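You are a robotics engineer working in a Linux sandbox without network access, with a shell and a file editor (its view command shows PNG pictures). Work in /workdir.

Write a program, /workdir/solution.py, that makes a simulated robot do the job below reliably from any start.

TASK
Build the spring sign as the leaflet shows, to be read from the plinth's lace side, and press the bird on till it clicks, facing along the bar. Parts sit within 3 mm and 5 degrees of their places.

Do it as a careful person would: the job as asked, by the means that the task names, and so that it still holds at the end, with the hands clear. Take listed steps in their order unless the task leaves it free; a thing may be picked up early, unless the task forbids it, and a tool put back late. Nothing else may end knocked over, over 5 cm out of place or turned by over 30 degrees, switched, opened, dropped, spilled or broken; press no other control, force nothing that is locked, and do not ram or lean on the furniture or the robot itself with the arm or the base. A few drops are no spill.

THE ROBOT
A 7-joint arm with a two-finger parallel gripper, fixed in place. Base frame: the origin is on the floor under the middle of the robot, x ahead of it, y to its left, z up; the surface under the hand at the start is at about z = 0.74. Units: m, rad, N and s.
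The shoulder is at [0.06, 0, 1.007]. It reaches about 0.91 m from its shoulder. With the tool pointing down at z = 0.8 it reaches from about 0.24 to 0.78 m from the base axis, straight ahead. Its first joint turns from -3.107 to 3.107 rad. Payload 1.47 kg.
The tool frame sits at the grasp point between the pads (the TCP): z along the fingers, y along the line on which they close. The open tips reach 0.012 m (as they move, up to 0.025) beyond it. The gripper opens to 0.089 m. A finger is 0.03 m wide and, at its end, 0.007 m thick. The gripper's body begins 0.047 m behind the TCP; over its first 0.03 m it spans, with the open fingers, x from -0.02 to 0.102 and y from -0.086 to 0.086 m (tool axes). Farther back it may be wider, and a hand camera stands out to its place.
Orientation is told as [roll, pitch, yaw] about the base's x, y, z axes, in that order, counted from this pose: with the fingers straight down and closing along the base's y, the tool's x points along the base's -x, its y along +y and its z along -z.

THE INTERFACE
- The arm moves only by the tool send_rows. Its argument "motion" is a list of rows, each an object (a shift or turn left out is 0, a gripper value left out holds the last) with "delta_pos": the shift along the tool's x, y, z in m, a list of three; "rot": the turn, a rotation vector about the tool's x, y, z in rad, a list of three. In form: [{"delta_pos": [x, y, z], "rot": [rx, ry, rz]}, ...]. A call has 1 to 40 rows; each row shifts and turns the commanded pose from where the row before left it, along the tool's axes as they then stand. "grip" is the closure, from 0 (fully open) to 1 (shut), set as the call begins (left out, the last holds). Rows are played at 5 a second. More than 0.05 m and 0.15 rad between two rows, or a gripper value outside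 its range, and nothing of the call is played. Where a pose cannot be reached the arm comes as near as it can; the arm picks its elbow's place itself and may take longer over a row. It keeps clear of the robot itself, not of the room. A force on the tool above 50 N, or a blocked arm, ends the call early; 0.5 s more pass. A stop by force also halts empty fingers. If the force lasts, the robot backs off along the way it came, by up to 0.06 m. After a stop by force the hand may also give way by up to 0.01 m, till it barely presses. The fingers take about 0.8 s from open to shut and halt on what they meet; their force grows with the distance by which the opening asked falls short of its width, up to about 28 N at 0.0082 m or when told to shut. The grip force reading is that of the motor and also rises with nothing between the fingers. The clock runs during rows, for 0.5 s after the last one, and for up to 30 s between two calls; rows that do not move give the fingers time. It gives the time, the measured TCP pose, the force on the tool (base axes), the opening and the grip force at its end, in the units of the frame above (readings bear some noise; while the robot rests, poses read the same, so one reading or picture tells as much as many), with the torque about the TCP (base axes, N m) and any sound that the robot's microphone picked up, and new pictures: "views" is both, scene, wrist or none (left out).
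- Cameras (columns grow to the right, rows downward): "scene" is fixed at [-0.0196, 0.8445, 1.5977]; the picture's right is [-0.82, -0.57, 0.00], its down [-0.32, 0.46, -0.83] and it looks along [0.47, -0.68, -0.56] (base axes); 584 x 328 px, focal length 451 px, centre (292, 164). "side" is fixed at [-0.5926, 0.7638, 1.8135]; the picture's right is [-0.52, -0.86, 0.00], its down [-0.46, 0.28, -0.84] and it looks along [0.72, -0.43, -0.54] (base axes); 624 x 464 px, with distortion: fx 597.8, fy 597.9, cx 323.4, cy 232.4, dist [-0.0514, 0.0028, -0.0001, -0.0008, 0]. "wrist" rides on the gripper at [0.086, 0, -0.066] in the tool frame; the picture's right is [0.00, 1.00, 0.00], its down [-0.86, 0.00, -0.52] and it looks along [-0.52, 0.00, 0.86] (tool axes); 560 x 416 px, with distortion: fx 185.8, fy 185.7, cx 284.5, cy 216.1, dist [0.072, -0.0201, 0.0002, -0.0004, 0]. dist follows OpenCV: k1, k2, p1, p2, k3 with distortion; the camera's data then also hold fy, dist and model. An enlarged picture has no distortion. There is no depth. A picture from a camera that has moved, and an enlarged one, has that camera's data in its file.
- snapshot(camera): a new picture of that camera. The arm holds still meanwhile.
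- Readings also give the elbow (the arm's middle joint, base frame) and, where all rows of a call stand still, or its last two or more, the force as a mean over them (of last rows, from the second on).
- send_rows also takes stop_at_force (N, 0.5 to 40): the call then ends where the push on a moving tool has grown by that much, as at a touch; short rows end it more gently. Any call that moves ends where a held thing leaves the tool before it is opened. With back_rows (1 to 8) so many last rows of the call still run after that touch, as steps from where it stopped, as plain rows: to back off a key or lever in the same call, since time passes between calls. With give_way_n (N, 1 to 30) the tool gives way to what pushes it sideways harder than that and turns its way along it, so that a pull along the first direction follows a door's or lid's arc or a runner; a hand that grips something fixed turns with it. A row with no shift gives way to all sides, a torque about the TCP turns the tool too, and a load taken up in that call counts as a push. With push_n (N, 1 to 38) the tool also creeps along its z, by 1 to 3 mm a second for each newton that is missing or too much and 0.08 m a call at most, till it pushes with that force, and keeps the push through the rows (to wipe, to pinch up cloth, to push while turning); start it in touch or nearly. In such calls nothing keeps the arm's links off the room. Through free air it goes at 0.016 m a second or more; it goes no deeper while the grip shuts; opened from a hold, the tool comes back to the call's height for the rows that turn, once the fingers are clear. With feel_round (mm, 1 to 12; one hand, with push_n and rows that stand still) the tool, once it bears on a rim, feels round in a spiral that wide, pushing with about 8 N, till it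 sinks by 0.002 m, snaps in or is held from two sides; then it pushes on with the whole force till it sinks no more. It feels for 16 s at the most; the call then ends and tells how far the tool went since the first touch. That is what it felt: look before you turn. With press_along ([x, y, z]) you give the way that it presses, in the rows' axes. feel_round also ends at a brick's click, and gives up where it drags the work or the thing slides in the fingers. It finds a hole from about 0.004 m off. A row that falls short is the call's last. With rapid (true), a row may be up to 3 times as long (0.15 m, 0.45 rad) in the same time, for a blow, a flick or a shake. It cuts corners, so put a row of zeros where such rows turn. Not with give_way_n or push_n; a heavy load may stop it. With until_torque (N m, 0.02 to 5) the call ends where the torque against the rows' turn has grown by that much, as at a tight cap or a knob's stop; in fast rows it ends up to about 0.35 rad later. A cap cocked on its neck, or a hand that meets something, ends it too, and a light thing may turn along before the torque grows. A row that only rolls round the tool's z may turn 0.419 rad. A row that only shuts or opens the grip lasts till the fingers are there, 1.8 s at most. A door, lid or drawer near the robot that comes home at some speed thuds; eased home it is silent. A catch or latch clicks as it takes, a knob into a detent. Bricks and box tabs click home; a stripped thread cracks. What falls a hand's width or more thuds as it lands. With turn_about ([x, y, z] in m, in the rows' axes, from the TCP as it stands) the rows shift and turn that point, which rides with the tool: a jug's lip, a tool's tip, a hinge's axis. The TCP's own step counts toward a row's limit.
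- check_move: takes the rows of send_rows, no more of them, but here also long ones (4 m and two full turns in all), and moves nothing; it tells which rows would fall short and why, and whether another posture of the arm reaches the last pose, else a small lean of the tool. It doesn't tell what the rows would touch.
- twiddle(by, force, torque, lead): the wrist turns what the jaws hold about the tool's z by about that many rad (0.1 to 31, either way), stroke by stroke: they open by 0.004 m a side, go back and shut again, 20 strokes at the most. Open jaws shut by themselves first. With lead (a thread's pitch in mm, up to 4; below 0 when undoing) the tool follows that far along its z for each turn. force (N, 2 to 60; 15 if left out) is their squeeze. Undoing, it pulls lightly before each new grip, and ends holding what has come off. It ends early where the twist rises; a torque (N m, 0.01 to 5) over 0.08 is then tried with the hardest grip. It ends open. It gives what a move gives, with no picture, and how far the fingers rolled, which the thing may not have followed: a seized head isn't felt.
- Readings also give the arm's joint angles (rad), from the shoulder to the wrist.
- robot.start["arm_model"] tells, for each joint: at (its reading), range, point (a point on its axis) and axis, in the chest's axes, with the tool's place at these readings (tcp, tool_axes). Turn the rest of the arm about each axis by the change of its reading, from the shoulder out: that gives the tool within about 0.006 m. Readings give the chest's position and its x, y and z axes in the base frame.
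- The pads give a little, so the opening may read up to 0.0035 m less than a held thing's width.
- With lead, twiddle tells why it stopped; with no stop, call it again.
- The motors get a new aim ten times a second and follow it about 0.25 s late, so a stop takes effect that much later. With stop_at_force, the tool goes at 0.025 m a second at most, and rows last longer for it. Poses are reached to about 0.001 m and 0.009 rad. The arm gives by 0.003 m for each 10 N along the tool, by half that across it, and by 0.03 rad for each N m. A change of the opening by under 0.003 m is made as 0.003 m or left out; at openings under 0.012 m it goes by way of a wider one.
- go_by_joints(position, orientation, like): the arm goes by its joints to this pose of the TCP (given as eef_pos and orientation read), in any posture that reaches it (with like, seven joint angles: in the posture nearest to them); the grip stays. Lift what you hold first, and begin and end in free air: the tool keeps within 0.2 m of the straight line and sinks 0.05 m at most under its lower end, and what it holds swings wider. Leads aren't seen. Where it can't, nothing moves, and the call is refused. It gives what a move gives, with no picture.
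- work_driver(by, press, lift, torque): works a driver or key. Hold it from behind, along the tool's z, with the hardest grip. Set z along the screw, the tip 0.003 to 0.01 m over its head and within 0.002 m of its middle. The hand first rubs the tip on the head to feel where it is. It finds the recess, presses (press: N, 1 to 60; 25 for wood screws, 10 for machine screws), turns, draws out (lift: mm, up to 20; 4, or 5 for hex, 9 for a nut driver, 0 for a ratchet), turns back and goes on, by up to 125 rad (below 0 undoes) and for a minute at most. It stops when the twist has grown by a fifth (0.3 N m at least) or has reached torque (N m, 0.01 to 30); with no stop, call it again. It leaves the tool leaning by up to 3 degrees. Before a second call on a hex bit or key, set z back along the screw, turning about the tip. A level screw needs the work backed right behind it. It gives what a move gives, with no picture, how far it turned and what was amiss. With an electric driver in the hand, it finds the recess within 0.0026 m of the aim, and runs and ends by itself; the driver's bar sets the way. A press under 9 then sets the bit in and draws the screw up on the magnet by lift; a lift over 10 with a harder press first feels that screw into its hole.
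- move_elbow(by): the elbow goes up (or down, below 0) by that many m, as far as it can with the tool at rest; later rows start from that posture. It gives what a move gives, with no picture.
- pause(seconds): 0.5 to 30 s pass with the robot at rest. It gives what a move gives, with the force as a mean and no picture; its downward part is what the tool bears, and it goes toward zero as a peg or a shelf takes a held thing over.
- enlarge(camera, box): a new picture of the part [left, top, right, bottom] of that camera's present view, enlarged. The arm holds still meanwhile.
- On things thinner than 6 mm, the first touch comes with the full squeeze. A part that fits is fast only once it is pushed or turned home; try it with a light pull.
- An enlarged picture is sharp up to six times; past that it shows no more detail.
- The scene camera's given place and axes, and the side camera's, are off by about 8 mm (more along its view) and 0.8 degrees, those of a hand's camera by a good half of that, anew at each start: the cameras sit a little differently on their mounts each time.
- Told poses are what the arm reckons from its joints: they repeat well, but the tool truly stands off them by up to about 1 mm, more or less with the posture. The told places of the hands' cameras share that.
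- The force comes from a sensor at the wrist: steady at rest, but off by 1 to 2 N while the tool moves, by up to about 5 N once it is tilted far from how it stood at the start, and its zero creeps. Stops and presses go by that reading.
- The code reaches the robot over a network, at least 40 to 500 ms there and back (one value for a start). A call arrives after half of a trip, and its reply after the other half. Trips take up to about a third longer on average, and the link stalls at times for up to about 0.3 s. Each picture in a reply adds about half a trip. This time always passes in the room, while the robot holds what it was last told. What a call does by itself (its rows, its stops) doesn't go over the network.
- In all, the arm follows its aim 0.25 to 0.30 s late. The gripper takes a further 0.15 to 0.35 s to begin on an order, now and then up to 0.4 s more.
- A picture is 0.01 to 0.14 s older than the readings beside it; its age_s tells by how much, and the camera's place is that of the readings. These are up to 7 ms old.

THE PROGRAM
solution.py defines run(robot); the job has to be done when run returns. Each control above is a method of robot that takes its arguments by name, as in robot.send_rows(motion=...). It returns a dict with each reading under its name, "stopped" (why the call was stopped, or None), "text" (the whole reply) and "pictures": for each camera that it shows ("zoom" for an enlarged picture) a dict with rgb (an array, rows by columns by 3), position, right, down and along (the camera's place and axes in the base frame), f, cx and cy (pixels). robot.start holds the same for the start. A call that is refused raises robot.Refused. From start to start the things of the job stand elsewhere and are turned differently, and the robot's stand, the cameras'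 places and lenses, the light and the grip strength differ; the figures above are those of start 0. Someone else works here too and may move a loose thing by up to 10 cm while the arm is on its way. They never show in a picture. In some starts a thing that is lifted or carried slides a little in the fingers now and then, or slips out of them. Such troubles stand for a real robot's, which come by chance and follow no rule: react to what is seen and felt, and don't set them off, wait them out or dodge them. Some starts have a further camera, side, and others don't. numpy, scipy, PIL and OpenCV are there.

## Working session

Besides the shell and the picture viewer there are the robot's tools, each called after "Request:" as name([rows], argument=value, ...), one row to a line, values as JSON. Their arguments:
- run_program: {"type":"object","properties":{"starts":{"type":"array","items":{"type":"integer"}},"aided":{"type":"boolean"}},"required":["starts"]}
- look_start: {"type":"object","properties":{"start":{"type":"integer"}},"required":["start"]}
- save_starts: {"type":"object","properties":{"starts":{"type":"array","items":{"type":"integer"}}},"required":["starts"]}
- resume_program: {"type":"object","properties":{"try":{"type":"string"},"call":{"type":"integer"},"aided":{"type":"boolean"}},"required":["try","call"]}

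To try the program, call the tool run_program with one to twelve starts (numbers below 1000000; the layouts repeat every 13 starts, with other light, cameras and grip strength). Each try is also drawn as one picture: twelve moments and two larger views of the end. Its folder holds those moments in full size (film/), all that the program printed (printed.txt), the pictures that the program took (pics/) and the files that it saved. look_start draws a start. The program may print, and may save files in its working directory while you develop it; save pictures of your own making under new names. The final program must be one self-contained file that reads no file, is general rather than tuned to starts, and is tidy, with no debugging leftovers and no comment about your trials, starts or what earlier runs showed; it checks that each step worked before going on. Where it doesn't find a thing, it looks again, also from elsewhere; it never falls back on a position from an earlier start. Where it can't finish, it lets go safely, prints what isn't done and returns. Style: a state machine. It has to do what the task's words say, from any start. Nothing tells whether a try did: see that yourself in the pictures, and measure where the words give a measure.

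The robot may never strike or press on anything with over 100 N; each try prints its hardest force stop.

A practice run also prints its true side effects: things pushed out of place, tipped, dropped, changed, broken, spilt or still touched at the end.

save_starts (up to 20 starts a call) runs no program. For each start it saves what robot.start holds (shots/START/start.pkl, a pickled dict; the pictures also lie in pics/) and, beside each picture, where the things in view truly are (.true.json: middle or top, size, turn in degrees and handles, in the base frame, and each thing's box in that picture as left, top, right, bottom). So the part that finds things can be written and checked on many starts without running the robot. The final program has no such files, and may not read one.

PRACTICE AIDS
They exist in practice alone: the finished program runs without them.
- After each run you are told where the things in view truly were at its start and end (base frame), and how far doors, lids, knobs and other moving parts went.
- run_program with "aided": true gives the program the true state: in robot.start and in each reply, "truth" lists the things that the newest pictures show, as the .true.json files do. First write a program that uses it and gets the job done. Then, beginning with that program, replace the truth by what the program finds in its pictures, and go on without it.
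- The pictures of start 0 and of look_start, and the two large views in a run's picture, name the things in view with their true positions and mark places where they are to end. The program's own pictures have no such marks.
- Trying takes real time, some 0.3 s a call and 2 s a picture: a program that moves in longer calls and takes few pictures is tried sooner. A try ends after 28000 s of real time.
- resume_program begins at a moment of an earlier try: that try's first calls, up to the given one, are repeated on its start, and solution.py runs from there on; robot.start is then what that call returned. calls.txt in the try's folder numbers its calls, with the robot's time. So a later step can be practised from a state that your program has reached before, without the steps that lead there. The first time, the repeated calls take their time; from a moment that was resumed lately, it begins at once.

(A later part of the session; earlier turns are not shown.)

Request:
run_program(starts=[27,28,29,30,31,32,33,34,35,36,37,38])

```text
start 27: the program ran to its end; ended at 1135 s after 621 calls; force stops 0; side effects: none; picture: runs/019_start27/film.png
truly, at the start (base frame, m): pink letter middle [0.506, -0.209, 0.782], turned -110.0 degrees; yellow letter middle [0.424, 0.042, 0.782], turned -44.0 degrees; teal letter middle [0.608, -0.35, 0.782], turned 102.0 degrees; wooden tulip middle [0.568, 0.366, 0.783], turned 129.0 degrees; purple letter middle [0.72, -0.317, 0.782], turned -111.0 degrees; blue letter middle [0.552, 0.139, 0.782], turned 9.0 degrees; sign post middle [0.523, 0.265, 0.806], turned -96.0 degrees; sign post middle [0.518, 0.216, 0.806], turned -96.0 degrees; hello bar middle [0.747, -0.071, 0.762], turned -85.0 degrees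; wooden bird middle [0.529, -0.417, 0.749], turned 50.0 degrees; sign plinth middle [0.637, -0.066, 0.756], turned -79.0 degrees
truly, at the end (base frame, m): pink letter middle [0.615, 0.052, 0.798], turned -79.0 degrees; yellow letter middle [0.624, 0.004, 0.798], turned -79.0 degrees; teal letter middle [0.633, -0.043, 0.798], turned -79.0 degrees; wooden tulip middle [0.642, -0.09, 0.799], turned 101.0 degrees; purple letter middle [0.651, -0.137, 0.798], turned -79.0 degrees; blue letter middle [0.66, -0.184, 0.798], turned -79.0 degrees; sign post middle [0.668, -0.22, 0.816], turned -78.0 degrees; sign post middle [0.608, 0.088, 0.816], turned 80.0 degrees; hello bar middle [0.638, -0.067, 0.884], turned -79.0 degrees; wooden bird middle [0.638, -0.066, 0.92], turned -79.0 degrees; sign plinth middle [0.637, -0.066, 0.756], turned -79.0 degrees; post holder middle [0.521, 0.24, 0.752], turned -96.0 degrees
Trouble while trying to bring the part over where it is to go: stopped in row 10: the held thing left the tool
Trouble while trying to line the part up over its place: the plinth isn't where it was
Trouble while trying to bring the part over where it is to go: stopped in row 20: the held thing left the tool
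Trouble while trying to put the part on the table: the bird isn't between the fingers
The sign is built.

start 28: the program ran to its end; ended at 1226 s after 713 calls; force stops 0; side effects: sg bird on the floor; picture: runs/019_start28/film.png
truly, at the start (base frame, m): pink letter middle [0.657, -0.207, 0.782], turned 3.0 degrees; yellow letter middle [0.558, 0.254, 0.782], turned -121.0 degrees; teal letter middle [0.543, -0.078, 0.782], turned 56.0 degrees; wooden tulip middle [0.495, 0.151, 0.783], turned 170.0 degrees; purple letter middle [0.809, -0.27, 0.782], turned -5.0 degrees; blue letter middle [0.451, 0.189, 0.782], turned 66.0 degrees; sign post middle [0.541, 0.377, 0.806], turned -44.0 degrees; sign post middle [0.577, 0.342, 0.806], turned -44.0 degrees; hello bar middle [0.73, 0.09, 0.762], turned -79.0 degrees; wooden bird middle [0.578, -0.155, 0.749], turned 67.0 degrees; post holder middle [0.559, 0.359, 0.752], turned -44.0 degrees; sign plinth middle [0.673, 0.04, 0.756], turned -79.0 degrees
truly, at the end (base frame, m): pink letter middle [0.648, 0.158, 0.798], turned -79.0 degrees; yellow letter middle [0.657, 0.11, 0.798], turned -79.0 degrees; teal letter middle [0.666, 0.064, 0.798], turned -79.0 degrees; wooden tulip middle [0.676, 0.017, 0.799], turned 101.0 degrees; purple letter middle [0.685, -0.03, 0.798], turned -79.0 degrees; blue letter middle [0.694, -0.078, 0.798], turned -79.0 degrees; sign post middle [0.64, 0.194, 0.816], turned -79.0 degrees; sign post middle [0.701, -0.114, 0.816], turned 102.0 degrees; hello bar middle [0.671, 0.04, 0.884], turned -79.0 degrees; wooden bird middle [0.048, 1.008, 0.02], turned -57.0 degrees; sign plinth middle [0.671, 0.04, 0.756], turned -79.0 degrees
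Trouble while trying to go over the part and see that it is still there: the bar isn't where it was
Trouble while trying to take the part and lift it: stopped in row 6: the held thing left the tool
Trouble while trying to take the part and lift it: stopped in row 5: the held thing left the tool
Trouble while trying to put the part on the table: the bird isn't between the fingers
Trouble while trying to bring the part over where it is to go: no room to put the bird down
Trouble while trying to bring the part over where it is to go: no room to put the bird down
Trouble while trying to bring the part over where it is to go: no room to put the bird down
Not done: bird.

start 29: the program ran to its end; ended at 1079 s after 525 calls; force stops 0; side effects: none; picture: runs/019_start29/film.png
truly, at the start (base frame, m): pink letter middle [0.58, -0.269, 0.782], turned 137.0 degrees; yellow letter middle [0.502, 0.19, 0.782], turned 10.0 degrees; teal letter middle [0.721, -0.254, 0.782], turned 50.0 degrees; wooden tulip middle [0.642, 0.306, 0.783], turned -149.0 degrees; purple letter middle [0.636, -0.334, 0.782], turned -55.0 degrees; blue letter middle [0.466, 0.137, 0.782], turned 150.0 degrees; sign post middle [0.688, 0.361, 0.806], turned -52.0 degrees; sign post middle [0.719, 0.322, 0.806], turned -52.0 degrees; hello bar middle [0.755, 0.028, 0.762], turned -79.0 degrees; wooden bird middle [0.446, -0.183, 0.749], turned -165.0 degrees
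truly, at the end (base frame, m): pink letter middle [0.613, 0.122, 0.798], turned -80.0 degrees; yellow letter middle [0.621, 0.075, 0.798], turned -80.0 degrees; teal letter middle [0.63, 0.028, 0.798], turned -80.0 degrees; wooden tulip middle [0.639, -0.02, 0.799], turned -80.0 degrees; purple letter middle [0.647, -0.066, 0.798], turned -79.0 degrees; blue letter middle [0.656, -0.114, 0.798], turned -80.0 degrees; sign post middle [0.606, 0.159, 0.816], turned -139.0 degrees; sign post middle [0.662, -0.15, 0.816], turned -133.0 degrees; hello bar middle [0.634, 0.004, 0.884], turned 100.0 degrees; wooden bird middle [0.634, 0.004, 0.92], turned -80.0 degrees; sign plinth middle [0.634, 0.004, 0.756], turned -80.0 degrees
Trouble while trying to go over the part and see that it is still there: the bar isn't where it was
Trouble while trying to bring the part over where it is to go: stopped in row 13: the held thing left the tool
Trouble while trying to put the part on the table: the bird isn't between the fingers
Trouble while trying to take the part and lift it: stopped in row 6: the held thing left the tool
Trouble while trying to put the part on the table: the bird isn't between the fingers
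The sign is built.

start 30: the program ran to its end; ended at 740 s after 448 calls; force stops 0; side effects: none; picture: runs/019_start30/film.png
truly, at the start (base frame, m): pink letter middle [0.757, -0.272, 0.782], turned -124.0 degrees; yellow letter middle [0.473, 0.268, 0.782], turned 143.0 degrees; teal letter middle [0.55, -0.367, 0.782], turned 177.0 degrees; wooden tulip middle [0.446, 0.331, 0.783], turned 84.0 degrees; purple letter middle [0.607, -0.231, 0.782], turned 127.0 degrees; blue letter middle [0.485, 0.404, 0.782], turned 144.0 degrees; sign post middle [0.6, 0.382, 0.806], turned -114.0 degrees; sign post middle [0.58, 0.336, 0.806], turned -114.0 degrees; hello bar middle [0.701, 0.109, 0.762], turned -73.0 degrees; wooden bird middle [0.864, -0.159, 0.749], turned -78.0 degrees; post holder middle [0.59, 0.359, 0.752], turned -114.0 degrees; sign plinth middle [0.637, 0.075, 0.756], turned -79.0 degrees
truly, at the end (base frame, m): pink letter middle [0.612, 0.191, 0.798], turned -79.0 degrees; yellow letter middle [0.622, 0.144, 0.798], turned -79.0 degrees; teal letter middle [0.631, 0.097, 0.798], turned -79.0 degrees; wooden tulip middle [0.64, 0.05, 0.799], turned 101.0 degrees; purple letter middle [0.649, 0.003, 0.798], turned -79.0 degrees; blue letter middle [0.659, -0.044, 0.798], turned -78.0 degrees; sign post middle [0.666, -0.08, 0.816], turned -80.0 degrees; sign post middle [0.604, 0.228, 0.816], turned 101.0 degrees; hello bar middle [0.634, 0.073, 0.884], turned 101.0 degrees; wooden bird middle [0.634, 0.074, 0.92], turned -79.0 degrees; sign plinth middle [0.635, 0.074, 0.756], turned -79.0 degrees
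The sign is built.

start 31: the program ran to its end; ended at 843 s after 397 calls; force stops 0; side effects: none; picture: runs/019_start31/film.png
truly, at the start (base frame, m): pink letter middle [0.553, -0.446, 0.782], turned -110.0 degrees; yellow letter middle [0.609, 0.403, 0.782], turned -80.0 degrees; teal letter middle [0.596, -0.363, 0.782], turned -23.0 degrees; wooden tulip middle [0.39, 0.064, 0.783], turned 149.0 degrees; purple letter middle [0.719, -0.25, 0.782], turned 101.0 degrees; blue letter middle [0.811, 0.328, 0.782], turned -153.0 degrees; sign post middle [0.66, 0.282, 0.806], turned -57.0 degrees; sign post middle [0.687, 0.24, 0.806], turned -57.0 degrees; hello bar middle [0.715, -0.007, 0.762], turned -87.0 degrees; wooden bird middle [0.418, -0.189, 0.749], turned -158.0 degrees
truly, at the end (base frame, m): pink letter middle [0.613, 0.121, 0.798], turned -79.0 degrees; yellow letter middle [0.623, 0.074, 0.798], turned -79.0 degrees; teal letter middle [0.632, 0.027, 0.798], turned -79.0 degrees; wooden tulip middle [0.641, -0.02, 0.799], turned -79.0 degrees; purple letter middle [0.65, -0.068, 0.798], turned -79.0 degrees; blue letter middle [0.659, -0.115, 0.798], turned -79.0 degrees; sign post middle [0.606, 0.157, 0.816], turned 101.0 degrees; sign post middle [0.666, -0.151, 0.816], turned -79.0 degrees; hello bar middle [0.637, 0.003, 0.884], turned -79.0 degrees; wooden bird middle [0.637, 0.004, 0.92], turned -79.0 degrees; sign plinth middle [0.636, 0.003, 0.756], turned -79.0 degrees; post holder middle [0.674, 0.261, 0.752], turned -57.0 degrees
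The sign is built.

start 32: the program ran to its end; ended at 993 s after 505 calls; force stops 0; side effects: none; picture: runs/019_start32/film.png
truly, at the start (base frame, m): pink letter middle [0.803, -0.265, 0.782], turned -74.0 degrees; yellow letter middle [0.397, 0.264, 0.782], turned -98.0 degrees; teal letter middle [0.756, -0.169, 0.782], turned 152.0 degrees; wooden tulip middle [0.473, 0.181, 0.783], turned -97.0 degrees; purple letter middle [0.581, -0.308, 0.782], turned 117.0 degrees; blue letter middle [0.702, 0.274, 0.782], turned -140.0 degrees; sign post middle [0.622, 0.341, 0.806], turned -74.0 degrees; sign post middle [0.636, 0.293, 0.806], turned -74.0 degrees; hello bar middle [0.704, 0.066, 0.762], turned -65.0 degrees; wooden bird middle [0.512, -0.132, 0.749], turned 56.0 degrees; post holder middle [0.629, 0.317, 0.752], turned -74.0 degrees; sign plinth middle [0.637, 0.005, 0.756], turned -79.0 degrees
truly, at the end (base frame, m): pink letter middle [0.612, 0.121, 0.798], turned -79.0 degrees; yellow letter middle [0.622, 0.074, 0.798], turned -79.0 degrees; teal letter middle [0.631, 0.028, 0.798], turned -79.0 degrees; wooden tulip middle [0.64, -0.019, 0.799], turned 101.0 degrees; purple letter middle [0.649, -0.067, 0.798], turned -79.0 degrees; blue letter middle [0.659, -0.114, 0.798], turned -79.0 degrees; sign post middle [0.666, -0.15, 0.816], turned 101.0 degrees; sign post middle [0.604, 0.158, 0.816], turned 101.0 degrees; hello bar middle [0.635, 0.004, 0.884], turned 101.0 degrees; wooden bird middle [0.439, 0.033, 0.749], turned 95.0 degrees; sign plinth middle [0.635, 0.004, 0.756], turned -79.0 degrees
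Trouble while trying to bring the part over where it is to go: no room to put the bird down
Trouble while trying to bring the part over where it is to go: no room to put the bird down
Trouble while trying to bring the part over where it is to go: no room to put the bird down
Trouble while trying to bring the part over where it is to go: no room to put the bird down
Trouble while trying to bring the part over where it is to go: no room to put the bird down
Trouble while trying to bring the part over where it is to go: no room to put the bird down
Trouble while trying to bring the part over where it is to go: no room to put the bird down
Trouble while trying to bring the part over where it is to go: no room to put the bird down
Trouble while trying to bring the part over where it is to go: no room to put the bird down
Trouble while trying to bring the part over where it is to go: no room to put the bird down
Trouble while trying to bring the part over where it is to go: no room to put the bird down
Trouble while trying to bring the part over where it is to go: no room to put the bird down
Trouble while trying to bring the part over where it is to go: no room to put the bird down
Trouble while trying to bring the part over where it is to go: no room to put the bird down
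Trouble while trying to bring the part over where it is to go: no room to put the bird down
Not done: bird.

start 33: the program ran to its end; ended at 1356 s after 701 calls; force stops 0; side effects: none; picture: runs/019_start33/film.png
truly, at the start (base frame, m): pink letter middle [0.597, -0.405, 0.782], turned -148.0 degrees; yellow letter middle [0.42, 0.15, 0.782], turned -131.0 degrees; teal letter middle [0.523, -0.121, 0.782], turned -20.0 degrees; wooden tulip middle [0.487, 0.278, 0.783], turned 31.0 degrees; purple letter middle [0.669, -0.257, 0.782], turned 23.0 degrees; blue letter middle [0.745, 0.4, 0.782], turned -85.0 degrees; sign post middle [0.651, 0.35, 0.806], turned -42.0 degrees; sign post middle [0.688, 0.316, 0.806], turned -42.0 degrees; hello bar middle [0.699, -0.01, 0.762], turned -79.0 degrees; wooden bird middle [0.8, -0.219, 0.749], turned -40.0 degrees; sign plinth middle [0.637, 0.005, 0.756], turned -79.0 degrees
truly, at the end (base frame, m): pink letter middle [0.612, 0.121, 0.798], turned -79.0 degrees; yellow letter middle [0.621, 0.073, 0.798], turned -79.0 degrees; teal letter middle [0.63, 0.026, 0.798], turned -79.0 degrees; wooden tulip middle [0.639, -0.02, 0.799], turned -79.0 degrees; purple letter middle [0.648, -0.068, 0.798], turned -79.0 degrees; blue letter middle [0.658, -0.115, 0.798], turned -79.0 degrees; sign post middle [0.604, 0.157, 0.816], turned 72.0 degrees; sign post middle [0.664, -0.151, 0.816], turned 176.0 degrees; hello bar middle [0.802, 0.007, 0.76], turned -83.0 degrees; wooden bird middle [0.8, -0.219, 0.749], turned -40.0 degrees; sign plinth middle [0.634, 0.003, 0.756], turned -79.0 degrees
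Trouble while trying to line the part up over its place: the plinth isn't where it was
Trouble while trying to line the part up over its place: the S isn't between the fingers
Trouble while trying to go over the part and see that it is still there: the bar isn't where it was
Trouble while trying to bring the part over where it is to go: stopped in row 6: the held thing left the tool
Trouble while trying to go over the part and see that it is still there: the bar isn't where it was
Not done: bar, bird.

start 34: the program ran to its end; ended at 975 s after 561 calls; force stops 0; side effects: none; picture: runs/019_start34/film.png
truly, at the start (base frame, m): pink letter middle [0.855, -0.228, 0.782], turned 65.0 degrees; yellow letter middle [0.812, 0.355, 0.782], turned 130.0 degrees; teal letter middle [0.533, -0.15, 0.782], turned -135.0 degrees; wooden tulip middle [0.421, -0.026, 0.783], turned 103.0 degrees; purple letter middle [0.478, -0.08, 0.782], turned -67.0 degrees; blue letter middle [0.478, 0.201, 0.782], turned 52.0 degrees; sign post middle [0.689, 0.293, 0.806], turned -82.0 degrees; sign post middle [0.696, 0.244, 0.806], turned -82.0 degrees; hello bar middle [0.752, -0.052, 0.762], turned -85.0 degrees; wooden bird middle [0.488, -0.22, 0.749], turned -176.0 degrees; post holder middle [0.692, 0.268, 0.752], turned -82.0 degrees
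truly, at the end (base frame, m): pink letter middle [0.613, 0.121, 0.798], turned -79.0 degrees; yellow letter middle [0.622, 0.074, 0.798], turned -80.0 degrees; teal letter middle [0.631, 0.027, 0.798], turned -79.0 degrees; wooden tulip middle [0.64, -0.019, 0.799], turned 100.0 degrees; purple letter middle [0.649, -0.067, 0.798], turned -79.0 degrees; blue letter middle [0.657, -0.114, 0.798], turned -80.0 degrees; sign post middle [0.664, -0.151, 0.816], turned 180.0 degrees; sign post middle [0.606, 0.158, 0.816], turned -4.0 degrees; hello bar middle [0.635, 0.003, 0.884], turned -79.0 degrees; wooden bird middle [0.634, 0.004, 0.92], turned -79.0 degrees; sign plinth middle [0.635, 0.004, 0.756], turned -80.0 degrees
Trouble while trying to bring the part over where it is to go: stopped in row 4: the held thing left the tool
Trouble while trying to take the part and lift it: stopped in row 6: the held thing left the tool
Trouble while trying to take the part and lift it: stopped in row 6: the held thing left the tool
The sign is built.

start 35: the program ran to its end; ended at 1376 s after 761 calls; force stops 0; side effects: none; picture: runs/019_start35/film.png
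truly, at the start (base frame, m): pink letter middle [0.696, -0.269, 0.782], turned -128.0 degrees; yellow letter middle [0.451, 0.384, 0.782], turned 77.0 degrees; teal letter middle [0.58, -0.182, 0.782], turned 88.0 degrees; wooden tulip middle [0.353, 0.199, 0.783], turned 132.0 degrees; purple letter middle [0.625, -0.348, 0.782], turned -82.0 degrees; blue letter middle [0.568, 0.285, 0.782], turned -56.0 degrees; sign post middle [0.702, 0.261, 0.806], turned -89.0 degrees; sign post middle [0.702, 0.211, 0.806], turned -89.0 degrees; hello bar middle [0.716, -0.028, 0.762], turned -75.0 degrees; wooden bird middle [0.468, -0.322, 0.749], turned 66.0 degrees
truly, at the end (base frame, m): pink letter middle [0.696, -0.269, 0.782], turned -128.0 degrees; yellow letter middle [0.451, 0.384, 0.782], turned 77.0 degrees; teal letter middle [0.58, -0.182, 0.782], turned 88.0 degrees; wooden tulip middle [0.353, 0.199, 0.783], turned 132.0 degrees; purple letter middle [0.625, -0.348, 0.782], turned -82.0 degrees; blue letter middle [0.568, 0.285, 0.782], turned -56.0 degrees; sign post middle [0.702, 0.261, 0.806], turned -89.0 degrees; sign post middle [0.702, 0.211, 0.806], turned -89.0 degrees; hello bar middle [0.716, -0.028, 0.762], turned -75.0 degrees; wooden bird middle [0.468, -0.322, 0.749], turned 66.0 degrees; sign plinth middle [0.637, 0.004, 0.756], turned -79.0 degrees; post holder middle [0.702, 0.236, 0.752], turned -89.0 degrees
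while trying to measure the camera's mount and find the lace side: the views of the plinth don't agree
Trouble while trying to measure the camera's mount and find the lace side: the views of the plinth don't agree
Trouble while trying to measure the camera's mount and find the lace side: the views of the plinth don't agree
Trouble while trying to measure the camera's mount and find the lace side: the views of the plinth don't agree
Trouble while trying to measure the camera's mount and find the lace side: the views of the plinth don't agree
Trouble while trying to measure the camera's mount and find the lace side: the views of the plinth don't agree
Trouble while trying to measure the camera's mount and find the lace side: the views of the plinth don't agree
Trouble while trying to measure the camera's mount and find the lace side: the views of the plinth don't agree
Trouble while trying to measure the camera's mount and find the lace side: the views of the plinth don't agree
Trouble while trying to measure the camera's mount and find the lace side: the views of the plinth don't agree
Trouble while trying to measure the camera's mount and find the lace side: the views of the plinth don't agree
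Trouble while trying to measure the camera's mount and find the lace side: the views of the plinth don't agree
Trouble while trying to measure the camera's mount and find the lace side: the views of the plinth don't agree
Trouble while trying to measure the camera's mount and find the lace side: the views of the plinth don't agree
Trouble while trying to measure the camera's mount and find the lace side: the views of the plinth don't agree
Trouble while trying to measure the camera's mount and find the lace side: the views of the plinth don't agree
Trouble while trying to measure the camera's mount and find the lace side: the views of the plinth don't agree
Trouble while trying to measure the camera's mount and find the lace side: the views of the plinth don't agree
Trouble while trying to measure the camera's mount and find the lace side: the views of the plinth don't agree
Trouble while trying to measure the camera's mount and find the lace side: the views of the plinth don't agree
Trouble while trying to measure the camera's mount and find the lace side: the views of the plinth don't agree
Trouble while trying to measure the camera's mount and find the lace side: the views of the plinth don't agree
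Not done: S, P, R, tulip, N, G, left post, right post, bar, bird.

start 36: the program ran to its end; ended at 827 s after 473 calls; force stops 0; side effects: none; picture: runs/019_start36/film.png
truly, at the start (base frame, m): pink letter middle [0.651, -0.283, 0.782], turned 78.0 degrees; yellow letter middle [0.599, 0.35, 0.782], turned -151.0 degrees; teal letter middle [0.66, -0.406, 0.782], turned 21.0 degrees; wooden tulip middle [0.445, 0.112, 0.783], turned 50.0 degrees; purple letter middle [0.45, -0.256, 0.782], turned -15.0 degrees; blue letter middle [0.543, 0.208, 0.782], turned -90.0 degrees; sign post middle [0.697, 0.304, 0.806], turned -78.0 degrees; sign post middle [0.708, 0.255, 0.806], turned -78.0 degrees; hello bar middle [0.755, 0.027, 0.762], turned -79.0 degrees; wooden bird middle [0.46, -0.099, 0.749], turned -96.0 degrees
truly, at the end (base frame, m): pink letter middle [0.614, 0.122, 0.798], turned -80.0 degrees; yellow letter middle [0.622, 0.075, 0.798], turned -80.0 degrees; teal letter middle [0.63, 0.028, 0.798], turned -79.0 degrees; wooden tulip middle [0.639, -0.019, 0.799], turned -79.0 degrees; purple letter middle [0.647, -0.066, 0.798], turned -79.0 degrees; blue letter middle [0.656, -0.113, 0.798], turned -79.0 degrees; sign post middle [0.662, -0.15, 0.816], turned -137.0 degrees; sign post middle [0.606, 0.159, 0.816], turned -2.0 degrees; hello bar middle [0.634, 0.004, 0.884], turned -80.0 degrees; wooden bird middle [0.634, 0.005, 0.92], turned -80.0 degrees; sign plinth middle [0.635, 0.004, 0.756], turned -80.0 degrees
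Trouble while trying to bring the part over where it is to go: no room to put the bird down
Trouble while trying to bring the part over where it is to go: no room to put the bird down
Trouble while trying to bring the part over where it is to go: no room to put the bird down
Trouble while trying to bring the part over where it is to go: no room to put the bird down
Trouble while trying to bring the part over where it is to go: no room to put the bird down
Trouble while trying to bring the part over where it is to go: no room to put the bird down
Trouble while trying to bring the part over where it is to go: no room to put the bird down
The sign is built.

start 37: the program ran to its end; ended at 855 s after 436 calls; force stops 0; side effects: none; picture: runs/019_start37/film.png
truly, at the start (base frame, m): pink letter middle [0.615, -0.313, 0.782], turned -73.0 degrees; yellow letter middle [0.469, 0.066, 0.782], turned -107.0 degrees; teal letter middle [0.576, -0.485, 0.782], turned -151.0 degrees; wooden tulip middle [0.481, 0.168, 0.783], turned -151.0 degrees; purple letter middle [0.465, -0.365, 0.782], turned 50.0 degrees; blue letter middle [0.605, 0.339, 0.782], turned 53.0 degrees; sign post middle [0.786, 0.244, 0.806], turned -44.0 degrees; sign post middle [0.822, 0.209, 0.806], turned -44.0 degrees; hello bar middle [0.715, -0.086, 0.762], turned -87.0 degrees; wooden bird middle [0.617, -0.421, 0.749], turned -51.0 degrees; sign plinth middle [0.637, -0.066, 0.756], turned -79.0 degrees
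truly, at the end (base frame, m): pink letter middle [0.613, 0.051, 0.798], turned -79.0 degrees; yellow letter middle [0.622, 0.004, 0.798], turned -79.0 degrees; teal letter middle [0.631, -0.043, 0.798], turned -79.0 degrees; wooden tulip middle [0.639, -0.09, 0.799], turned 101.0 degrees; purple letter middle [0.648, -0.138, 0.798], turned -79.0 degrees; blue letter middle [0.658, -0.185, 0.798], turned -79.0 degrees; sign post middle [0.605, 0.087, 0.816], turned -125.0 degrees; sign post middle [0.664, -0.221, 0.816], turned 11.0 degrees; hello bar middle [0.635, -0.067, 0.884], turned -79.0 degrees; wooden bird middle [0.635, -0.067, 0.92], turned -79.0 degrees; sign plinth middle [0.635, -0.067, 0.756], turned -79.0 degrees
The sign is built.

start 38: the program ran to its end; ended at 812 s after 423 calls; force stops 0; side effects: none; picture: runs/019_start38/film.png
truly, at the start (base frame, m): pink letter middle [0.516, -0.262, 0.782], turned -110.0 degrees; yellow letter middle [0.654, 0.429, 0.782], turned 43.0 degrees; teal letter middle [0.599, -0.376, 0.782], turned 53.0 degrees; wooden tulip middle [0.468, 0.159, 0.783], turned -81.0 degrees; purple letter middle [0.587, -0.197, 0.782], turned 75.0 degrees; blue letter middle [0.426, 0.365, 0.782], turned -175.0 degrees; sign post middle [0.57, 0.348, 0.806], turned -67.0 degrees; sign post middle [0.589, 0.302, 0.806], turned -67.0 degrees; hello bar middle [0.694, 0.019, 0.762], turned -77.0 degrees; wooden bird middle [0.746, -0.341, 0.749], turned 20.0 degrees; post holder middle [0.579, 0.325, 0.752], turned -67.0 degrees; sign plinth middle [0.637, 0.005, 0.756], turned -79.0 degrees
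truly, at the end (base frame, m): pink letter middle [0.615, 0.123, 0.798], turned -79.0 degrees; yellow letter middle [0.624, 0.075, 0.798], turned -79.0 degrees; teal letter middle [0.633, 0.029, 0.798], turned -79.0 degrees; wooden tulip middle [0.642, -0.019, 0.799], turned 102.0 degrees; purple letter middle [0.651, -0.066, 0.798], turned -79.0 degrees; blue letter middle [0.66, -0.113, 0.798], turned -78.0 degrees; sign post middle [0.667, -0.149, 0.816], turned 101.0 degrees; sign post middle [0.607, 0.159, 0.816], turned -79.0 degrees; hello bar middle [0.637, 0.004, 0.884], turned 101.0 degrees; wooden bird middle [0.637, 0.005, 0.92], turned -79.0 degrees; sign plinth middle [0.637, 0.005, 0.756], turned -79.0 degrees
The sign is built.
```

```bash
cd /workdir; ./nt 019 35 'calibrated' 200 | head -5; for s in 28 32; do echo == $s; ./nt 019 $s ' bird' 200 | grep -v -e ' base ' | head -48; done
```

```text
 38 c23 calibrated : sup 0.45 lace [np.float64(0.9662162162162162), None] plinth (626.9 1.7 749.5 | 0 0 -80.1)
 78 c48 calibrated : sup 0.45 lace [np.float64(0.9414414414414415), None] plinth (626.9 0.8 748.6 | 0 0 -79.7)
109 c73 calibrated : sup 0.45 lace [np.float64(0.7995495495495496), None] plinth (626.8 0 746.9 | 0 0 -79.0)
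138 c99 calibrated : sup 0.46 lace [np.float64(0.6655405405405406), None] plinth (626.9 1.0 749.0 | 0 0 -79.6)
158 c125 calibrated : sup 0.44 lace [np.float64(0.9459459459459459), None] plinth (626.8 2.1 747.5 | 0 0 -80.4)
== 28
477 c406 located bird: lead 0.62 (557.0 -146.5 752.4 | 86.6 56.6 48.4) #80 #81
483 c406 planned bird: w55 final False cost 8.5 tilt 0>1 end (516.8 -47.9 752.4 | 0 136.9 116.9)
485 c408 hover bird: sup 1.00 like 0.91 d (0.1 -0.5 -0.2 | 0 0.6 -0.1) #82
488 c419 closed bird: w 54.8 err (-0.3 0 -0.4 | 0 -0.1 -0.1) F [ 0.6  0.5 -0.4] q [-0.1  0.6 -0.2  1.9  0.1  0.7  0. ]
488 c420 trouble bird: GRIP stopped in row 5: the held thing left the tool at (591.1 -160.6 804.0 | 176.2 -35.6 1.9) from (536.4 -135.9 879.4 | 66.4 -167.3 0.4) w 36.0
499 c433 trouble bird: SET_DOWN the bird isn't between the fingers at (517.0 -10.4 788.5 | -126.7 -126.9 -1.1) from (484.5 31.8 1041.1 | 173.5 -0.1 47.7) w 0
513 c451 located bird: lead 0.64 (564.1 -151.6 752.4 | 83.6 62.8 53.6) #83 #84
515 c451 planned bird: w55 final False cost 8.5 tilt 0>1 end (516.8 -67.9 752.4 | 0 136.9 116.9)
516 c453 hover bird: sup 0.99 like 0.91 d (0 -0.7 -0.5 | 0 0.6 -0.1) #85
518 c458 closed bird: w 54.8 err (-0.1 0.4 0.1 | -0.2 0.1 0.4) F [ 0.5  0.7 -0.8] q [-0.3  0.6 -0.   1.9  0.   0.7 -0. ]
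519 c460 hold bird: sup 0.99 w 54.8 d (0.4 0.3 -0.2 | -0.1 -0.1 0) #86
519 c460 aside bird: None
519 c460 trouble bird: CARRY no room to put the bird down at (600.1 -161.9 812.4 | 178.0 -25.0 1.7) from (544.2 -138.3 879.0 | 65.8 -167.4 0.1) w 54.8
535 c472 aside bird: None
535 c472 trouble bird: CARRY no room to put the bird down at (494.2 -21.6 1039.8 | -173.6 0 -47.7) from (493.0 -290.8 1040.5 | -173.4 -0.1 -48.3) w 54.8
545 c484 aside bird: None
545 c484 trouble bird: CARRY no room to put the bird down at (450.2 37.8 1040.0 | 173.4 -0.2 47.6) from (449.4 -231.1 1040.8 | 173.1 0 48.2) w 0
== 32
392 c310 located bird: lead 0.62 (494.2 -118.4 753.2 | 90.3 47.8 40.8) #69 #70
396 c310 planned bird: w55 final False cost 8.5 tilt 0>1 end (516.8 -97.5 753.2 | 96.5 -25.9 -22.1)
398 c312 hover bird: sup 0.98 like 0.91 d (0 -0.7 0.8 | 0 0.4 -0.1) #71
401 c319 closed bird: w 55.3 err (-0.8 -0.1 -0.4 | 0 0.2 0.1) F [-0.1  0.1  2. ] q [-0.1  0.4 -0.1  2.2  0.1  0.5  0.2]
402 c321 hold bird: sup 0.92 w 55.3 d (0.7 0.3 -0.4 | -1.4 -0.4 0.5) #72
402 c321 aside bird: None
402 c321 trouble bird: CARRY no room to put the bird down at (525.8 -140.3 813.6 | 172.0 -52.2 1.9) from (489.1 -146.0 874.7 | 66.7 -167.2 0) w 55.3
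416 c333 aside bird: None
416 c333 trouble bird: CARRY no room to put the bird down at (430.2 27.0 1039.5 | 173.4 0 48.1) from (430.3 -243.3 1038.5 | -173.0 0.3 -48.2) w 55.3
434 c345 aside bird: None
434 c345 trouble bird: CARRY no room to put the bird down at (462.7 -39.4 1039.1 | -173.3 -0.1 -47.9) from (463.8 -311.4 1039.3 | -173.3 0 -47.9) w 55.3
451 c358 aside bird: None
451 c358 trouble bird: CARRY no room to put the bird down at (484.4 32.5 1040.2 | -173.4 0.1 -48.1) from (485.1 -239.0 1039.4 | -173.4 0.1 -48.1) w 55.3
469 c371 aside bird: None
469 c371 trouble bird: CARRY no room to put the bird down at (420.6 -6.6 1039.5 | -173.4 0.1 -47.8) from (421.0 -276.5 1039.9 | -173.4 0.1 -47.8) w 55.3
486 c384 aside bird: None
486 c384 trouble bird: CARRY no room to put the bird down at (493.6 -20.7 1040.6 | -173.4 -0.1 -48.1) from (494.2 -292.3 1039.2 | 173.4 0 48.1) w 55.3
500 c397 aside bird: None
500 c397 trouble bird: CARRY no room to put the bird down at (449.2 37.9 1040.5 | -173.2 0.2 -48.0) from (449.3 -230.5 1038.7 | 173.3 0 48.0) w 55.3
513 c409 aside bird: None
513 c409 trouble bird: CARRY no room to put the bird down at (440.9 -35.4 1040.2 | -173.2 -0.1 -48.0) from (440.8 -305.9 1041.1 | 173.3 -0.2 47.9) w 55.3
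529 c421 aside bird: None
529 c421 trouble bird: CARRY no room to put the bird down at (498.3 14.1 1039.1 | 173.5 -0.1 47.8) from (497.1 -255.0 1040.6 | 173.5 -0.1 47.8) w 55.3
542 c434 aside bird: None
542 c434 trouble bird: CARRY no room to put the bird down at (422.8 15.6 1040.8 | -172.9 -0.4 -48.1) from (422.4 -255.4 1038.4 | 173.4 0 48.1) w 54.7
560 c447 aside bird: None
560 c447 trouble bird: CARRY no room to put the bird down at (476.3 -37.0 1040.6 | -173.4 -0.3 -47.9) from (476.6 -306.1 1039.8 | -173.3 0.2 -47.9) w 54.7
579 c461 aside bird: None
579 c461 trouble bird: CARRY no room to put the bird down at (472.4 38.6 1039.9 | 173.4 0.3 47.9) from (471.1 -233.6 1039.3 | -173.5 -0.3 -47.8) w 54.7
593 c474 aside bird: None
593 c474 trouble bird: CARRY no room to put the bird down at (427.1 -20.9 1040.5 | -173.3 0 -47.8) from (424.6 -289.2 1039.8 | -173.3 0 -47.8) w 54.7
607 c487 aside bird: None
607 c487 trouble bird: CARRY no room to put the bird down at (498.9 -9.3 1038.7 | -173.6 -0.1 -47.7) from (498.1 -278.6 1042.2 | -173.5 0 -47.8) w 54.7
618 c500 aside bird: None
618 c500 trouble bird: CARRY no room to put the bird down at (437.1 32.4 1040.0 | -173.5 -0.3 -47.7) from (437.1 -237.4 1040.7 | -173.5 -0.3 -47.7) w 54.7
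619 c501 aside bird: None
```

```bash
cd /workdir && for s in 27 29 30 31 34 36 37 38; do echo == $s; ./nt 019 $s ' (planned|closed|hold|trouble|aside|located) bird' 150 | sed -e 's/ err .*//' -e 's/ at (.* w / w /' -e 's/^ *[0-9]* //' -e 's/stopped in//' | cut -c1-125| grep -v -e 'no room' -e 'None' | head -34; done
```

```text
== 27
c485 located bird: lead 0.60 (512.2 -401.9 753.9 | 92.1 42.9 36.6) #89 #90
c485 planned bird: w55 final False cost 8.5 tilt 0>1 end (425.8 -388.9 753.9 | 88.8 -51.3 -43.8)
c492 closed bird: w 54.8
c494 hold bird: sup 0.99 w 54.8 d (-0.1 -1.3 0 | -0.1 0 0.1) #92
c495 trouble bird: CARRY  row 20: the held thing left the tool at (398.9 -408.5 891.6 | 52.3 -171.3 0.7) from (540.4 -426.8 8
c507 trouble bird: SET_DOWN the bird isn't between the fingers at (395.2 -407.6 789.9 | 46.8 -172.9 0.4) from (419.9 -7.1 104
c525 located bird: lead 0.63 (436.3 -457.9 753.9 | 98.1 15.9 13.6) #93 #94
c525 planned bird: w55 final False cost 8.5 tilt 0>1 end (465.8 -428.9 753.9 | 88.8 -51.3 -43.8)
c534 closed bird: w 54.8
c536 hold bird: sup 0.91 w 54.8 d (1.0 -1.0 -0.3 | 0.4 -0.2 0.8) #96
c538 hold bird: sup 0.97 w 54.8 d (0 0.2 -0.2 | 0 0 0.1) #97
c547 located bird: lead 0.69 (466.7 -427.4 753.9 | 88.9 -51.1 -43.6) #98 #99
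c547 planned bird: w55 final False cost 4.6 tilt 58>40 end (463.3 -420.0 741.0 | 0 0 0)
c558 closed bird: w 54.8
c560 hold bird: sup 0.97 w 54.8 d (0.6 0 -0.7 | 1.5 0.1 0.4) #101
c563 hold bird: sup 0.95 w 54.8 d (0 -0.1 -0.1 | 0 0.1 0) #102
c572 located bird: lead 0.71 (463.9 -419.5 741.0 | 0 0 0.7) #103 #104
c572 planned bird: w12 final True cost 0 tilt 0>0 end (637.9 -65.9 899.8 | 0.2 0 -78.8)
c582 closed bird: w 12.0
c584 hold bird: sup 0.94 w 12.0 d (-0.1 0 0.1 | 0.1 -0.2 0) #106
c586 hold bird: sup 0.94 w 12.0 d (-0.1 0 -0.1 | 0 0 0.1) #107
== 29
c372 located bird: lead 0.73 (451.6 -204.3 753.4 | 16.7 -128.9 -110.1) #72 #73
c372 planned bird: w55 final False cost 4.6 tilt 58>40 end (463.3 -200.0 740.5 | 0 0 0)
c380 closed bird: w 55.2
c382 hold bird: sup 0.99 w 55.2 d (0.2 -0.2 -0.5 | 0.1 -0.1 0) #75
c383 trouble bird: CARRY  row 13: the held thing left the tool at (450.8 -169.0 812.9 | 130.3 0.7 9.1) from (438.9 -159.4 816
c396 trouble bird: SET_DOWN the bird isn't between the fingers at (464.0 -177.6 808.5 | 104.2 104.2 -38.5) from (462.9 -40.7 
c414 located bird: lead 0.69 (410.2 -202.4 753.4 | 90.3 -47.6 -40.5) #76 #77
c414 planned bird: w55 final False cost 4.6 tilt 59>40 end (423.3 -320.0 740.5 | 0 0 0)
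c425 closed bird: w 54.8
c426 trouble bird: GRIP  row 6: the held thing left the tool at (372.1 -228.6 817.0 | -137.1 -43.1 -77.8) from (338.7 -290.5 
c439 trouble bird: SET_DOWN the bird isn't between the fingers at (424.6 -299.3 808.0 | 103.8 104.2 -37.9) from (421.4 -8.3 1
c458 located bird: lead 0.53 (387.8 -212.9 753.4 | 92.2 -42.1 -35.9) #79 #80
c458 planned bird: w55 final False cost 4.6 tilt 59>40 end (382.8 -221.6 740.5 | 0 0 -30.0)
c469 closed bird: w 54.8
c471 hold bird: sup 0.99 w 54.8 d (-0.1 -0.4 -0.4 | 0.1 0 0) #82
c473 hold bird: sup 0.99 w 54.8 d (0 -0.1 -0.1 | 0 0 0) #83
c483 located bird: lead 0.66 (383.1 -222.1 740.5 | 0 0 -29.6) #84 #85
c483 planned bird: w12 final True cost 0 tilt 0>0 end (635.2 4.6 899.6 | 0.2 0.1 -79.7)
c492 closed bird: w 12.1
c494 hold bird: sup 0.95 w 12.1 d (-0.2 0 0.1 | 0.1 0 0.2) #87
c496 hold bird: sup 0.93 w 12.1 d (0 0.1 -4.1 | 0.1 -0.2 -0.1) #88
== 30
c356 located bird: lead 0.67 (886.5 -154.5 753.1 | 81.8 -66.0 -56.4) #74 #75
c356 planned bird: w55 final False cost 4.8 tilt 34>65 end (638.4 -237.2 740.3 | 0 0 120.0)
c363 closed bird: w 55.2
c365 hold bird: sup 0.97 w 55.2 d (0.5 0.4 -0.2 | 0.3 -0.2 1.0) #77
c368 hold bird: sup 0.99 w 55.2 d (0 0 0 | 0 -0.1 0.1) #78
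c377 located bird: lead 0.64 (637.8 -237.1 740.3 | 0 0 120.1) #79 #80
c377 planned bird: w12 final True cost 0 tilt 0>0 end (636.6 74.8 898.6 | 0.1 -0.1 -78.6)
c390 closed bird: w 12.0
c392 hold bird: sup 1.00 w 12.0 d (0 -0.1 -0.4 | 0 0 0) #82
c394 hold bird: sup 0.99 w 12.0 d (-0.1 0.1 0.1 | 0.1 0.1 0) #83
== 31
c332 located bird: lead 0.67 (426.0 -209.7 753.2 | 24.6 -124.5 -106.3) #70 #71
c332 planned bird: w55 final False cost 5.0 tilt 64>35 end (423.3 -320.0 740.4 | 0 0 0)
c345 closed bird: w 54.7
c347 hold bird: sup 0.99 w 54.7 d (0.9 -0.4 0 | 0 -0.1 0.1) #73
c349 hold bird: sup 0.99 w 54.7 d (0 -0.1 0 | 0 0 0) #74
c358 located bird: lead 0.64 (423.0 -318.4 740.3 | 0 0 1.1) #75 #76
c358 planned bird: w12 final True cost 0 tilt 0>0 end (637.1 2.6 898.3 | 0.1 -0.1 -78.8)
c365 closed bird: w 12.0
c367 hold bird: sup 0.81 w 12.0 d (-1.7 -0.5 -1.2 | -0.2 2.8 -0.2) #78
c369 hold bird: sup 0.96 w 12.0 d (0.7 -0.2 0.8 | -0.1 -3.1 0.1) #79
== 34
c479 located bird: lead 0.69 (489.1 -243.0 753.0 | 5.0 -134.6 -115.0) #94 #95
c479 planned bird: w55 final False cost 4.6 tilt 58>40 end (483.3 -240.0 740.2 | 0 0 0)
c491 closed bird: w 54.7
c493 hold bird: sup 0.99 w 54.7 d (0.3 -0.1 -0.3 | 1.0 0.1 0.2) #97
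c495 hold bird: sup 0.98 w 54.7 d (0 -0.1 -0.1 | 0 0 0) #98
c504 located bird: lead 0.69 (482.5 -239.6 740.1 | 0 0 0.6) #99 #100
c504 planned bird: w12 final True cost 0 tilt 0>0 end (636.5 4.2 898.3 | 0 0 -79.5)
c517 closed bird: w 12.0
c519 hold bird: sup 0.95 w 12.0 d (-0.1 0.4 0.1 | 0 0 -0.1) #102
c521 hold bird: sup 0.68 w 12.0 d (-0.1 0.1 0 | 0 0 -0.1) #103
== 36
c296 located bird: lead 0.67 (482.6 -101.5 753.1 | 72.4 -80.8 -69.0) #64 #65
c296 planned bird: w55 final False cost 8.5 tilt 1>1 end (496.8 -197.5 753.1 | 96.5 -25.9 -22.1)
c303 closed bird: w 54.7
c305 hold bird: sup 0.99 w 54.7 d (0.4 0.1 0.2 | 0.1 -0.1 0.2) #67
c401 located bird: lead 0.72 (443.2 504.1 753.1 | -13.7 -130.6 111.5) #68 #69
c401 planned bird: w55 final False cost 4.6 tilt 59>40 end (443.3 440.0 740.2 | 0 0 0)
c410 closed bird: w 54.7
c412 hold bird: sup 0.99 w 54.7 d (1.3 0.1 -0.4 | -0.6 -0.4 -0.5) #71
c415 hold bird: sup 0.98 w 54.7 d (0 0.1 -0.2 | 0 0.1 0) #72
c424 located bird: lead 0.71 (442.5 439.4 740.2 | 0 0 -0.7) #73 #74
c424 planned bird: w12 final True cost 0 tilt 0>0 end (633.9 5.5 898.9 | 0.2 -0.1 -79.6)
c435 closed bird: w 12.0
c437 hold bird: sup 0.77 w 12.0 d (-2.6 -0.2 -2.1 | 0 4.4 -0.1) #76
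c439 hold bird: sup 0.99 w 12.0 d (2.2 0 2.2 | 0.2 -4.5 0.2) #77
== 37
c333 located bird: lead 0.61 (634.8 -407.1 754.0 | 91.6 -44.0 -37.5) #66 #67
c333 planned bird: w55 final False cost 4.7 tilt 38>59 end (582.8 -358.4 741.2 | 0 0 30.0)
c343 closed bird: w 54.8
c345 hold bird: sup 0.95 w 54.8 d (0.8 -0.4 0.1 | -0.9 -0.5 -0.6) #69
c348 hold bird: sup 0.98 w 54.8 d (0.1 -0.2 -0.5 | 0.1 0 -0.2) #70
c361 located bird: lead 0.70 (582.9 -359.3 741.2 | 0 0 29.6) #71 #72
c361 planned bird: w12 final True cost 0 tilt 0>0 end (634.1 -67.2 899.3 | 0.2 -0.1 -79.3)
c369 closed bird: w 12.1
c371 hold bird: sup 0.97 w 12.1 d (-0.1 0.3 -0.6 | -0.1 0 0.1) #74
c373 hold bird: sup 0.97 w 12.1 d (-0.1 -0.1 0 | -0.1 0 0) #75
c382 hold bird: sup 0.99 w 12.1 d (-0.1 -0.1 -0.1 | 0 0 0.1) #77
c390 hold bird: sup 0.98 w 12.1 d (-0.1 0 -0.1 | 0 0 -0.1) #79
c398 hold bird: sup 0.98 w 12.1 d (-0.1 0 0 | -0.1 0 -0.1) #81
c407 hold bird: sup 0.98 w 12.1 d (0 -0.1 0 | -0.1 -0.1 0) #83
== 38
c333 located bird: lead 0.61 (738.7 -319.5 752.2 | 97.9 17.1 14.7) #69 #70
c333 planned bird: w55 final False cost 9.0 tilt 25>26 end (636.8 -277.5 752.2 | 96.5 -25.9 -22.1)
c345 closed bird: w 54.7
c347 hold bird: sup 0.99 w 54.7 d (0.6 -0.8 -0.2 | 0.1 0 0.2) #72
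c349 hold bird: sup 0.95 w 54.7 d (0 0.3 -0.5 | 0.6 0.2 0.5) #73
c358 located bird: lead 0.48 (636.2 -275.1 752.2 | 96.5 -25.8 -22.0) #74 #75
c358 planned bird: w55 final False cost 4.6 tilt 54>45 end (618.4 -297.2 739.3 | 0 0 120.0)
c368 closed bird: w 54.7
c370 hold bird: sup 0.99 w 54.7 d (0.9 0.1 -0.8 | 1.3 0 0.5) #77
c372 hold bird: sup 0.97 w 54.7 d (0.1 -1.0 0.1 | -1.4 0 0.1) #78
c381 located bird: lead 0.66 (618.6 -297.8 739.3 | 0 0 120.0) #79 #80
c381 planned bird: w12 final True cost 0 tilt 0>0 end (637.7 5.0 898.1 | 0 -0.1 -78.7)
c389 closed bird: w 12.0
c391 hold bird: sup 1.00 w 12.0 d (0.1 -0.3 0.2 | 0.3 -0.2 -0.1) #82
c393 hold bird: sup 0.97 w 12.0 d (0 0.1 -0.1 | 0.2 -0.1 -0.1) #83
```

```bash
cd /workdir && for s in 27 28 33 34; do echo == $s; ./nt 019 $s '' 220 | grep -v ' bird' | grep -B4 -A3 -e 'left the tool' -e 'between the fingers' | sed -e 's/ err .*//' -e 's/^ *[0-9]* //' -e 's/stopped in//' | cut -c1-190; done
```

```text
== 27
c90 unwound R: [ 0.3 -0.7 -0.3  2.6 -0.3  0.7  0.3]
c93 hover R: sup 0.91 like 0.86 d (-1.2 0.2 0.1 | 0.1 0 0) #17
c99 closed R: w 12.0
c101 hold R: sup 0.93 w 12.0 d (2.4 0 -11.0 | 0.6 -2.2 -0.5) #18
c102 trouble R: CARRY  row 10: the held thing left the tool at (613.0 -289.2 955.1 | -150.9 -97.8 -0.1) from (608.0 -350.9 855.3 | 113.2 139.9 -0.4) w 0
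c115 base R: 0.91 (-0.3 0 0 | 0 0.1 -0.2)
c120 located R: lead 0.65 (534.7 -302.2 752.2 | 92.8 -13.5 -12.7) #19 #20
c120 planned R: w44 final False cost 5.3 tilt 28>65 end (500.0 -260.0 741.0 | 0 0 0)
== 28
c335 located bar: lead 0.53 (749.7 93.8 739.5 | 0 0 101.0) #70 #71
c335 planned bar: w22 final True cost 0.1 tilt 0>0 end (669.8 39.8 861.4 | 0 0 -78.8)
c338 hover bar: sup 0.94 like 0.79 d (0.1 -0.3 1.0 | 0 0 -0.1) #72
c346 closed bar: w 22.1
c347 trouble bar: GRIP  row 6: the held thing left the tool at (750.0 93.9 822.2 | -138.6 114.5 -0.3) from (620.3 -10.8 890.2 | -153.3 -52.4 -47.2) w 0
c360 base bar: 0.87 (-0.1 -0.3 0 | 0 0 0.1)
c367 unwound bar: [ 0.  -0.7  0.   2.6 -0.   0.6  0. ]
c369 located bar: lead 0.51 (751.1 93.8 739.5 | 0 -0.1 101.0) #73 #74
== 33
c79 hold S: sup 0.73 w 11.9 d (0.9 0.3 1.0 | 0.2 -0.7 0.1) #12
c79 base S: 0.59 (7.3 -0.5 -0.1 | 0 0 0)
c79 trouble S: LINE_UP the plinth isn't where it was at (613.4 130.2 875.7 | 133.6 -110.7 11.9) from (612.5 124.0 869.9 | 133.3 -109.9 13.8) w 11.9
c90 base S: 0.98 (4.6 0.2 0.2 | 0 0 0)
c92 trouble S: LINE_UP the S isn't between the fingers at (615.8 125.6 875.0 | 133.7 -111.2 10.9) from (430.7 27.4 1040.8 | -173.4 0.1 -48.1) w 0
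c106 base S: 0.98 (-0.1 -0.1 -0.1 | 0 0 0)
c110 located S: lead 0.26 (609.7 227.3 740.0 | 0 0 -0.9) #13 #14
c110 planned S: w12 final True cost 0 tilt 0>0 end (616.5 121.1 755.6 | 0 -0.1 -79.1)
--
c412 planned bar: w22 final True cost 0 tilt 0>0 end (635.6 1.0 861.8 | 0.1 -0.3 -79.3)
c415 hover bar: sup 0.98 like 0.78 d (-0.2 -1.1 0.1 | 0 0 0) #79
c424 closed bar: w 22.0
c427 hold bar: sup 0.80 w 22.0 d (0 -0.2 -0.2 | 0 0 -0.2) #80
c428 trouble bar: CARRY  row 6: the held thing left the tool at (707.4 -1.1 945.5 | 114.3 138.3 0.3) from (729.9 -6.4 821.6 | 114.2 138.5 0.5) w 0
c442 base bar: 0.89 (-1.4 0.3 -0.1 | 0 0.1 0.2)
c454 base bar: 0.89 (0.2 0.1 0 | 0 0 0)
c466 base bar: 0.90 (-0.3 0.1 0.1 | 0 0 0)
== 34
c101 planned P: w12 final True cost 0 tilt 0>0 end (623.7 75.5 756.0 | 0 0 -79.0)
c103 hover P: sup 0.96 like 0.82 d (-0.4 0 -0.1 | 0.1 0 -0.1) #20
c110 closed P: w 12.0
c112 hold P: sup 1.00 w 12.0 d (0 0.2 -0.2 | -0.2 0.1 -0.1) #21
c113 trouble P: CARRY  row 4: the held thing left the tool at (560.1 376.9 928.1 | 156.9 87.7 0.2) from (559.3 380.4 853.7 | 156.1 89.0 -0.2) w 0
c126 base P: 0.97 (-0.2 -0.3 0.2 | 0 0 0)
c130 located P: lead 0.60 (555.0 371.4 762.1 | 46.6 -81.0 46.5) #22 #23
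c130 planned P: w12 final False cost 7.5 tilt 0>0 end (611.8 380.0 762.2 | 0 -90.0 0)
--
c175 located P: lead 0.60 (559.3 381.2 740.2 | 0 -0.1 150.2) #32 #33
c175 planned P: w12 final True cost 0 tilt 0>0 end (623.3 75.6 756.2 | 0.1 0 -79.0)
c177 hover P: sup 0.97 like 0.43 d (-0.4 0.5 -0.2 | 0.1 0 -0.2) #34
c182 closed P: w 12.0
c183 trouble P: GRIP  row 6: the held thing left the tool at (558.9 380.8 854.2 | 46.6 173.7 0.2) from (531.7 227.6 881.4 | -163.4 -55.4 -24.2) w 0
c196 base P: 0.96 (0.2 0 -0.1 | 0 0 0)
c203 unwound P: [ 0.  -0.7  0.   2.6 -0.   0.6  0. ]
c205 located P: lead 0.65 (548.7 388.6 740.2 | 0 -0.1 150.1) #35 #36
--
c290 located N: lead 0.27 (478.2 -80.0 740.1 | 0.1 0 -67.4) #56 #57
c290 planned N: w12 final True cost 0 tilt 0>0 end (651.1 -66.2 756.2 | 0 0 -79.0)
c292 hover N: sup 0.93 like 0.83 d (-0.7 -0.1 -0.3 | 0 0 0.1) #58
c300 closed N: w 12.0
c301 trouble N: GRIP  row 6: the held thing left the tool at (477.2 -79.8 854.1 | 149.6 -100.0 -0.2) from (447.3 -235.4 881.2 | -95.6 -134.7 -14.4) w 0
c314 base N: 0.91 (-0.4 -0.3 0 | 0 0 0.1)
c318 located N: lead 0.20 (478.2 -80.3 740.1 | 0 0 -67.5) #59 #60
c318 planned N: w12 final True cost 0 tilt 0>0 end (650.8 -65.9 756.1 | 0 0 -78.9)
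```

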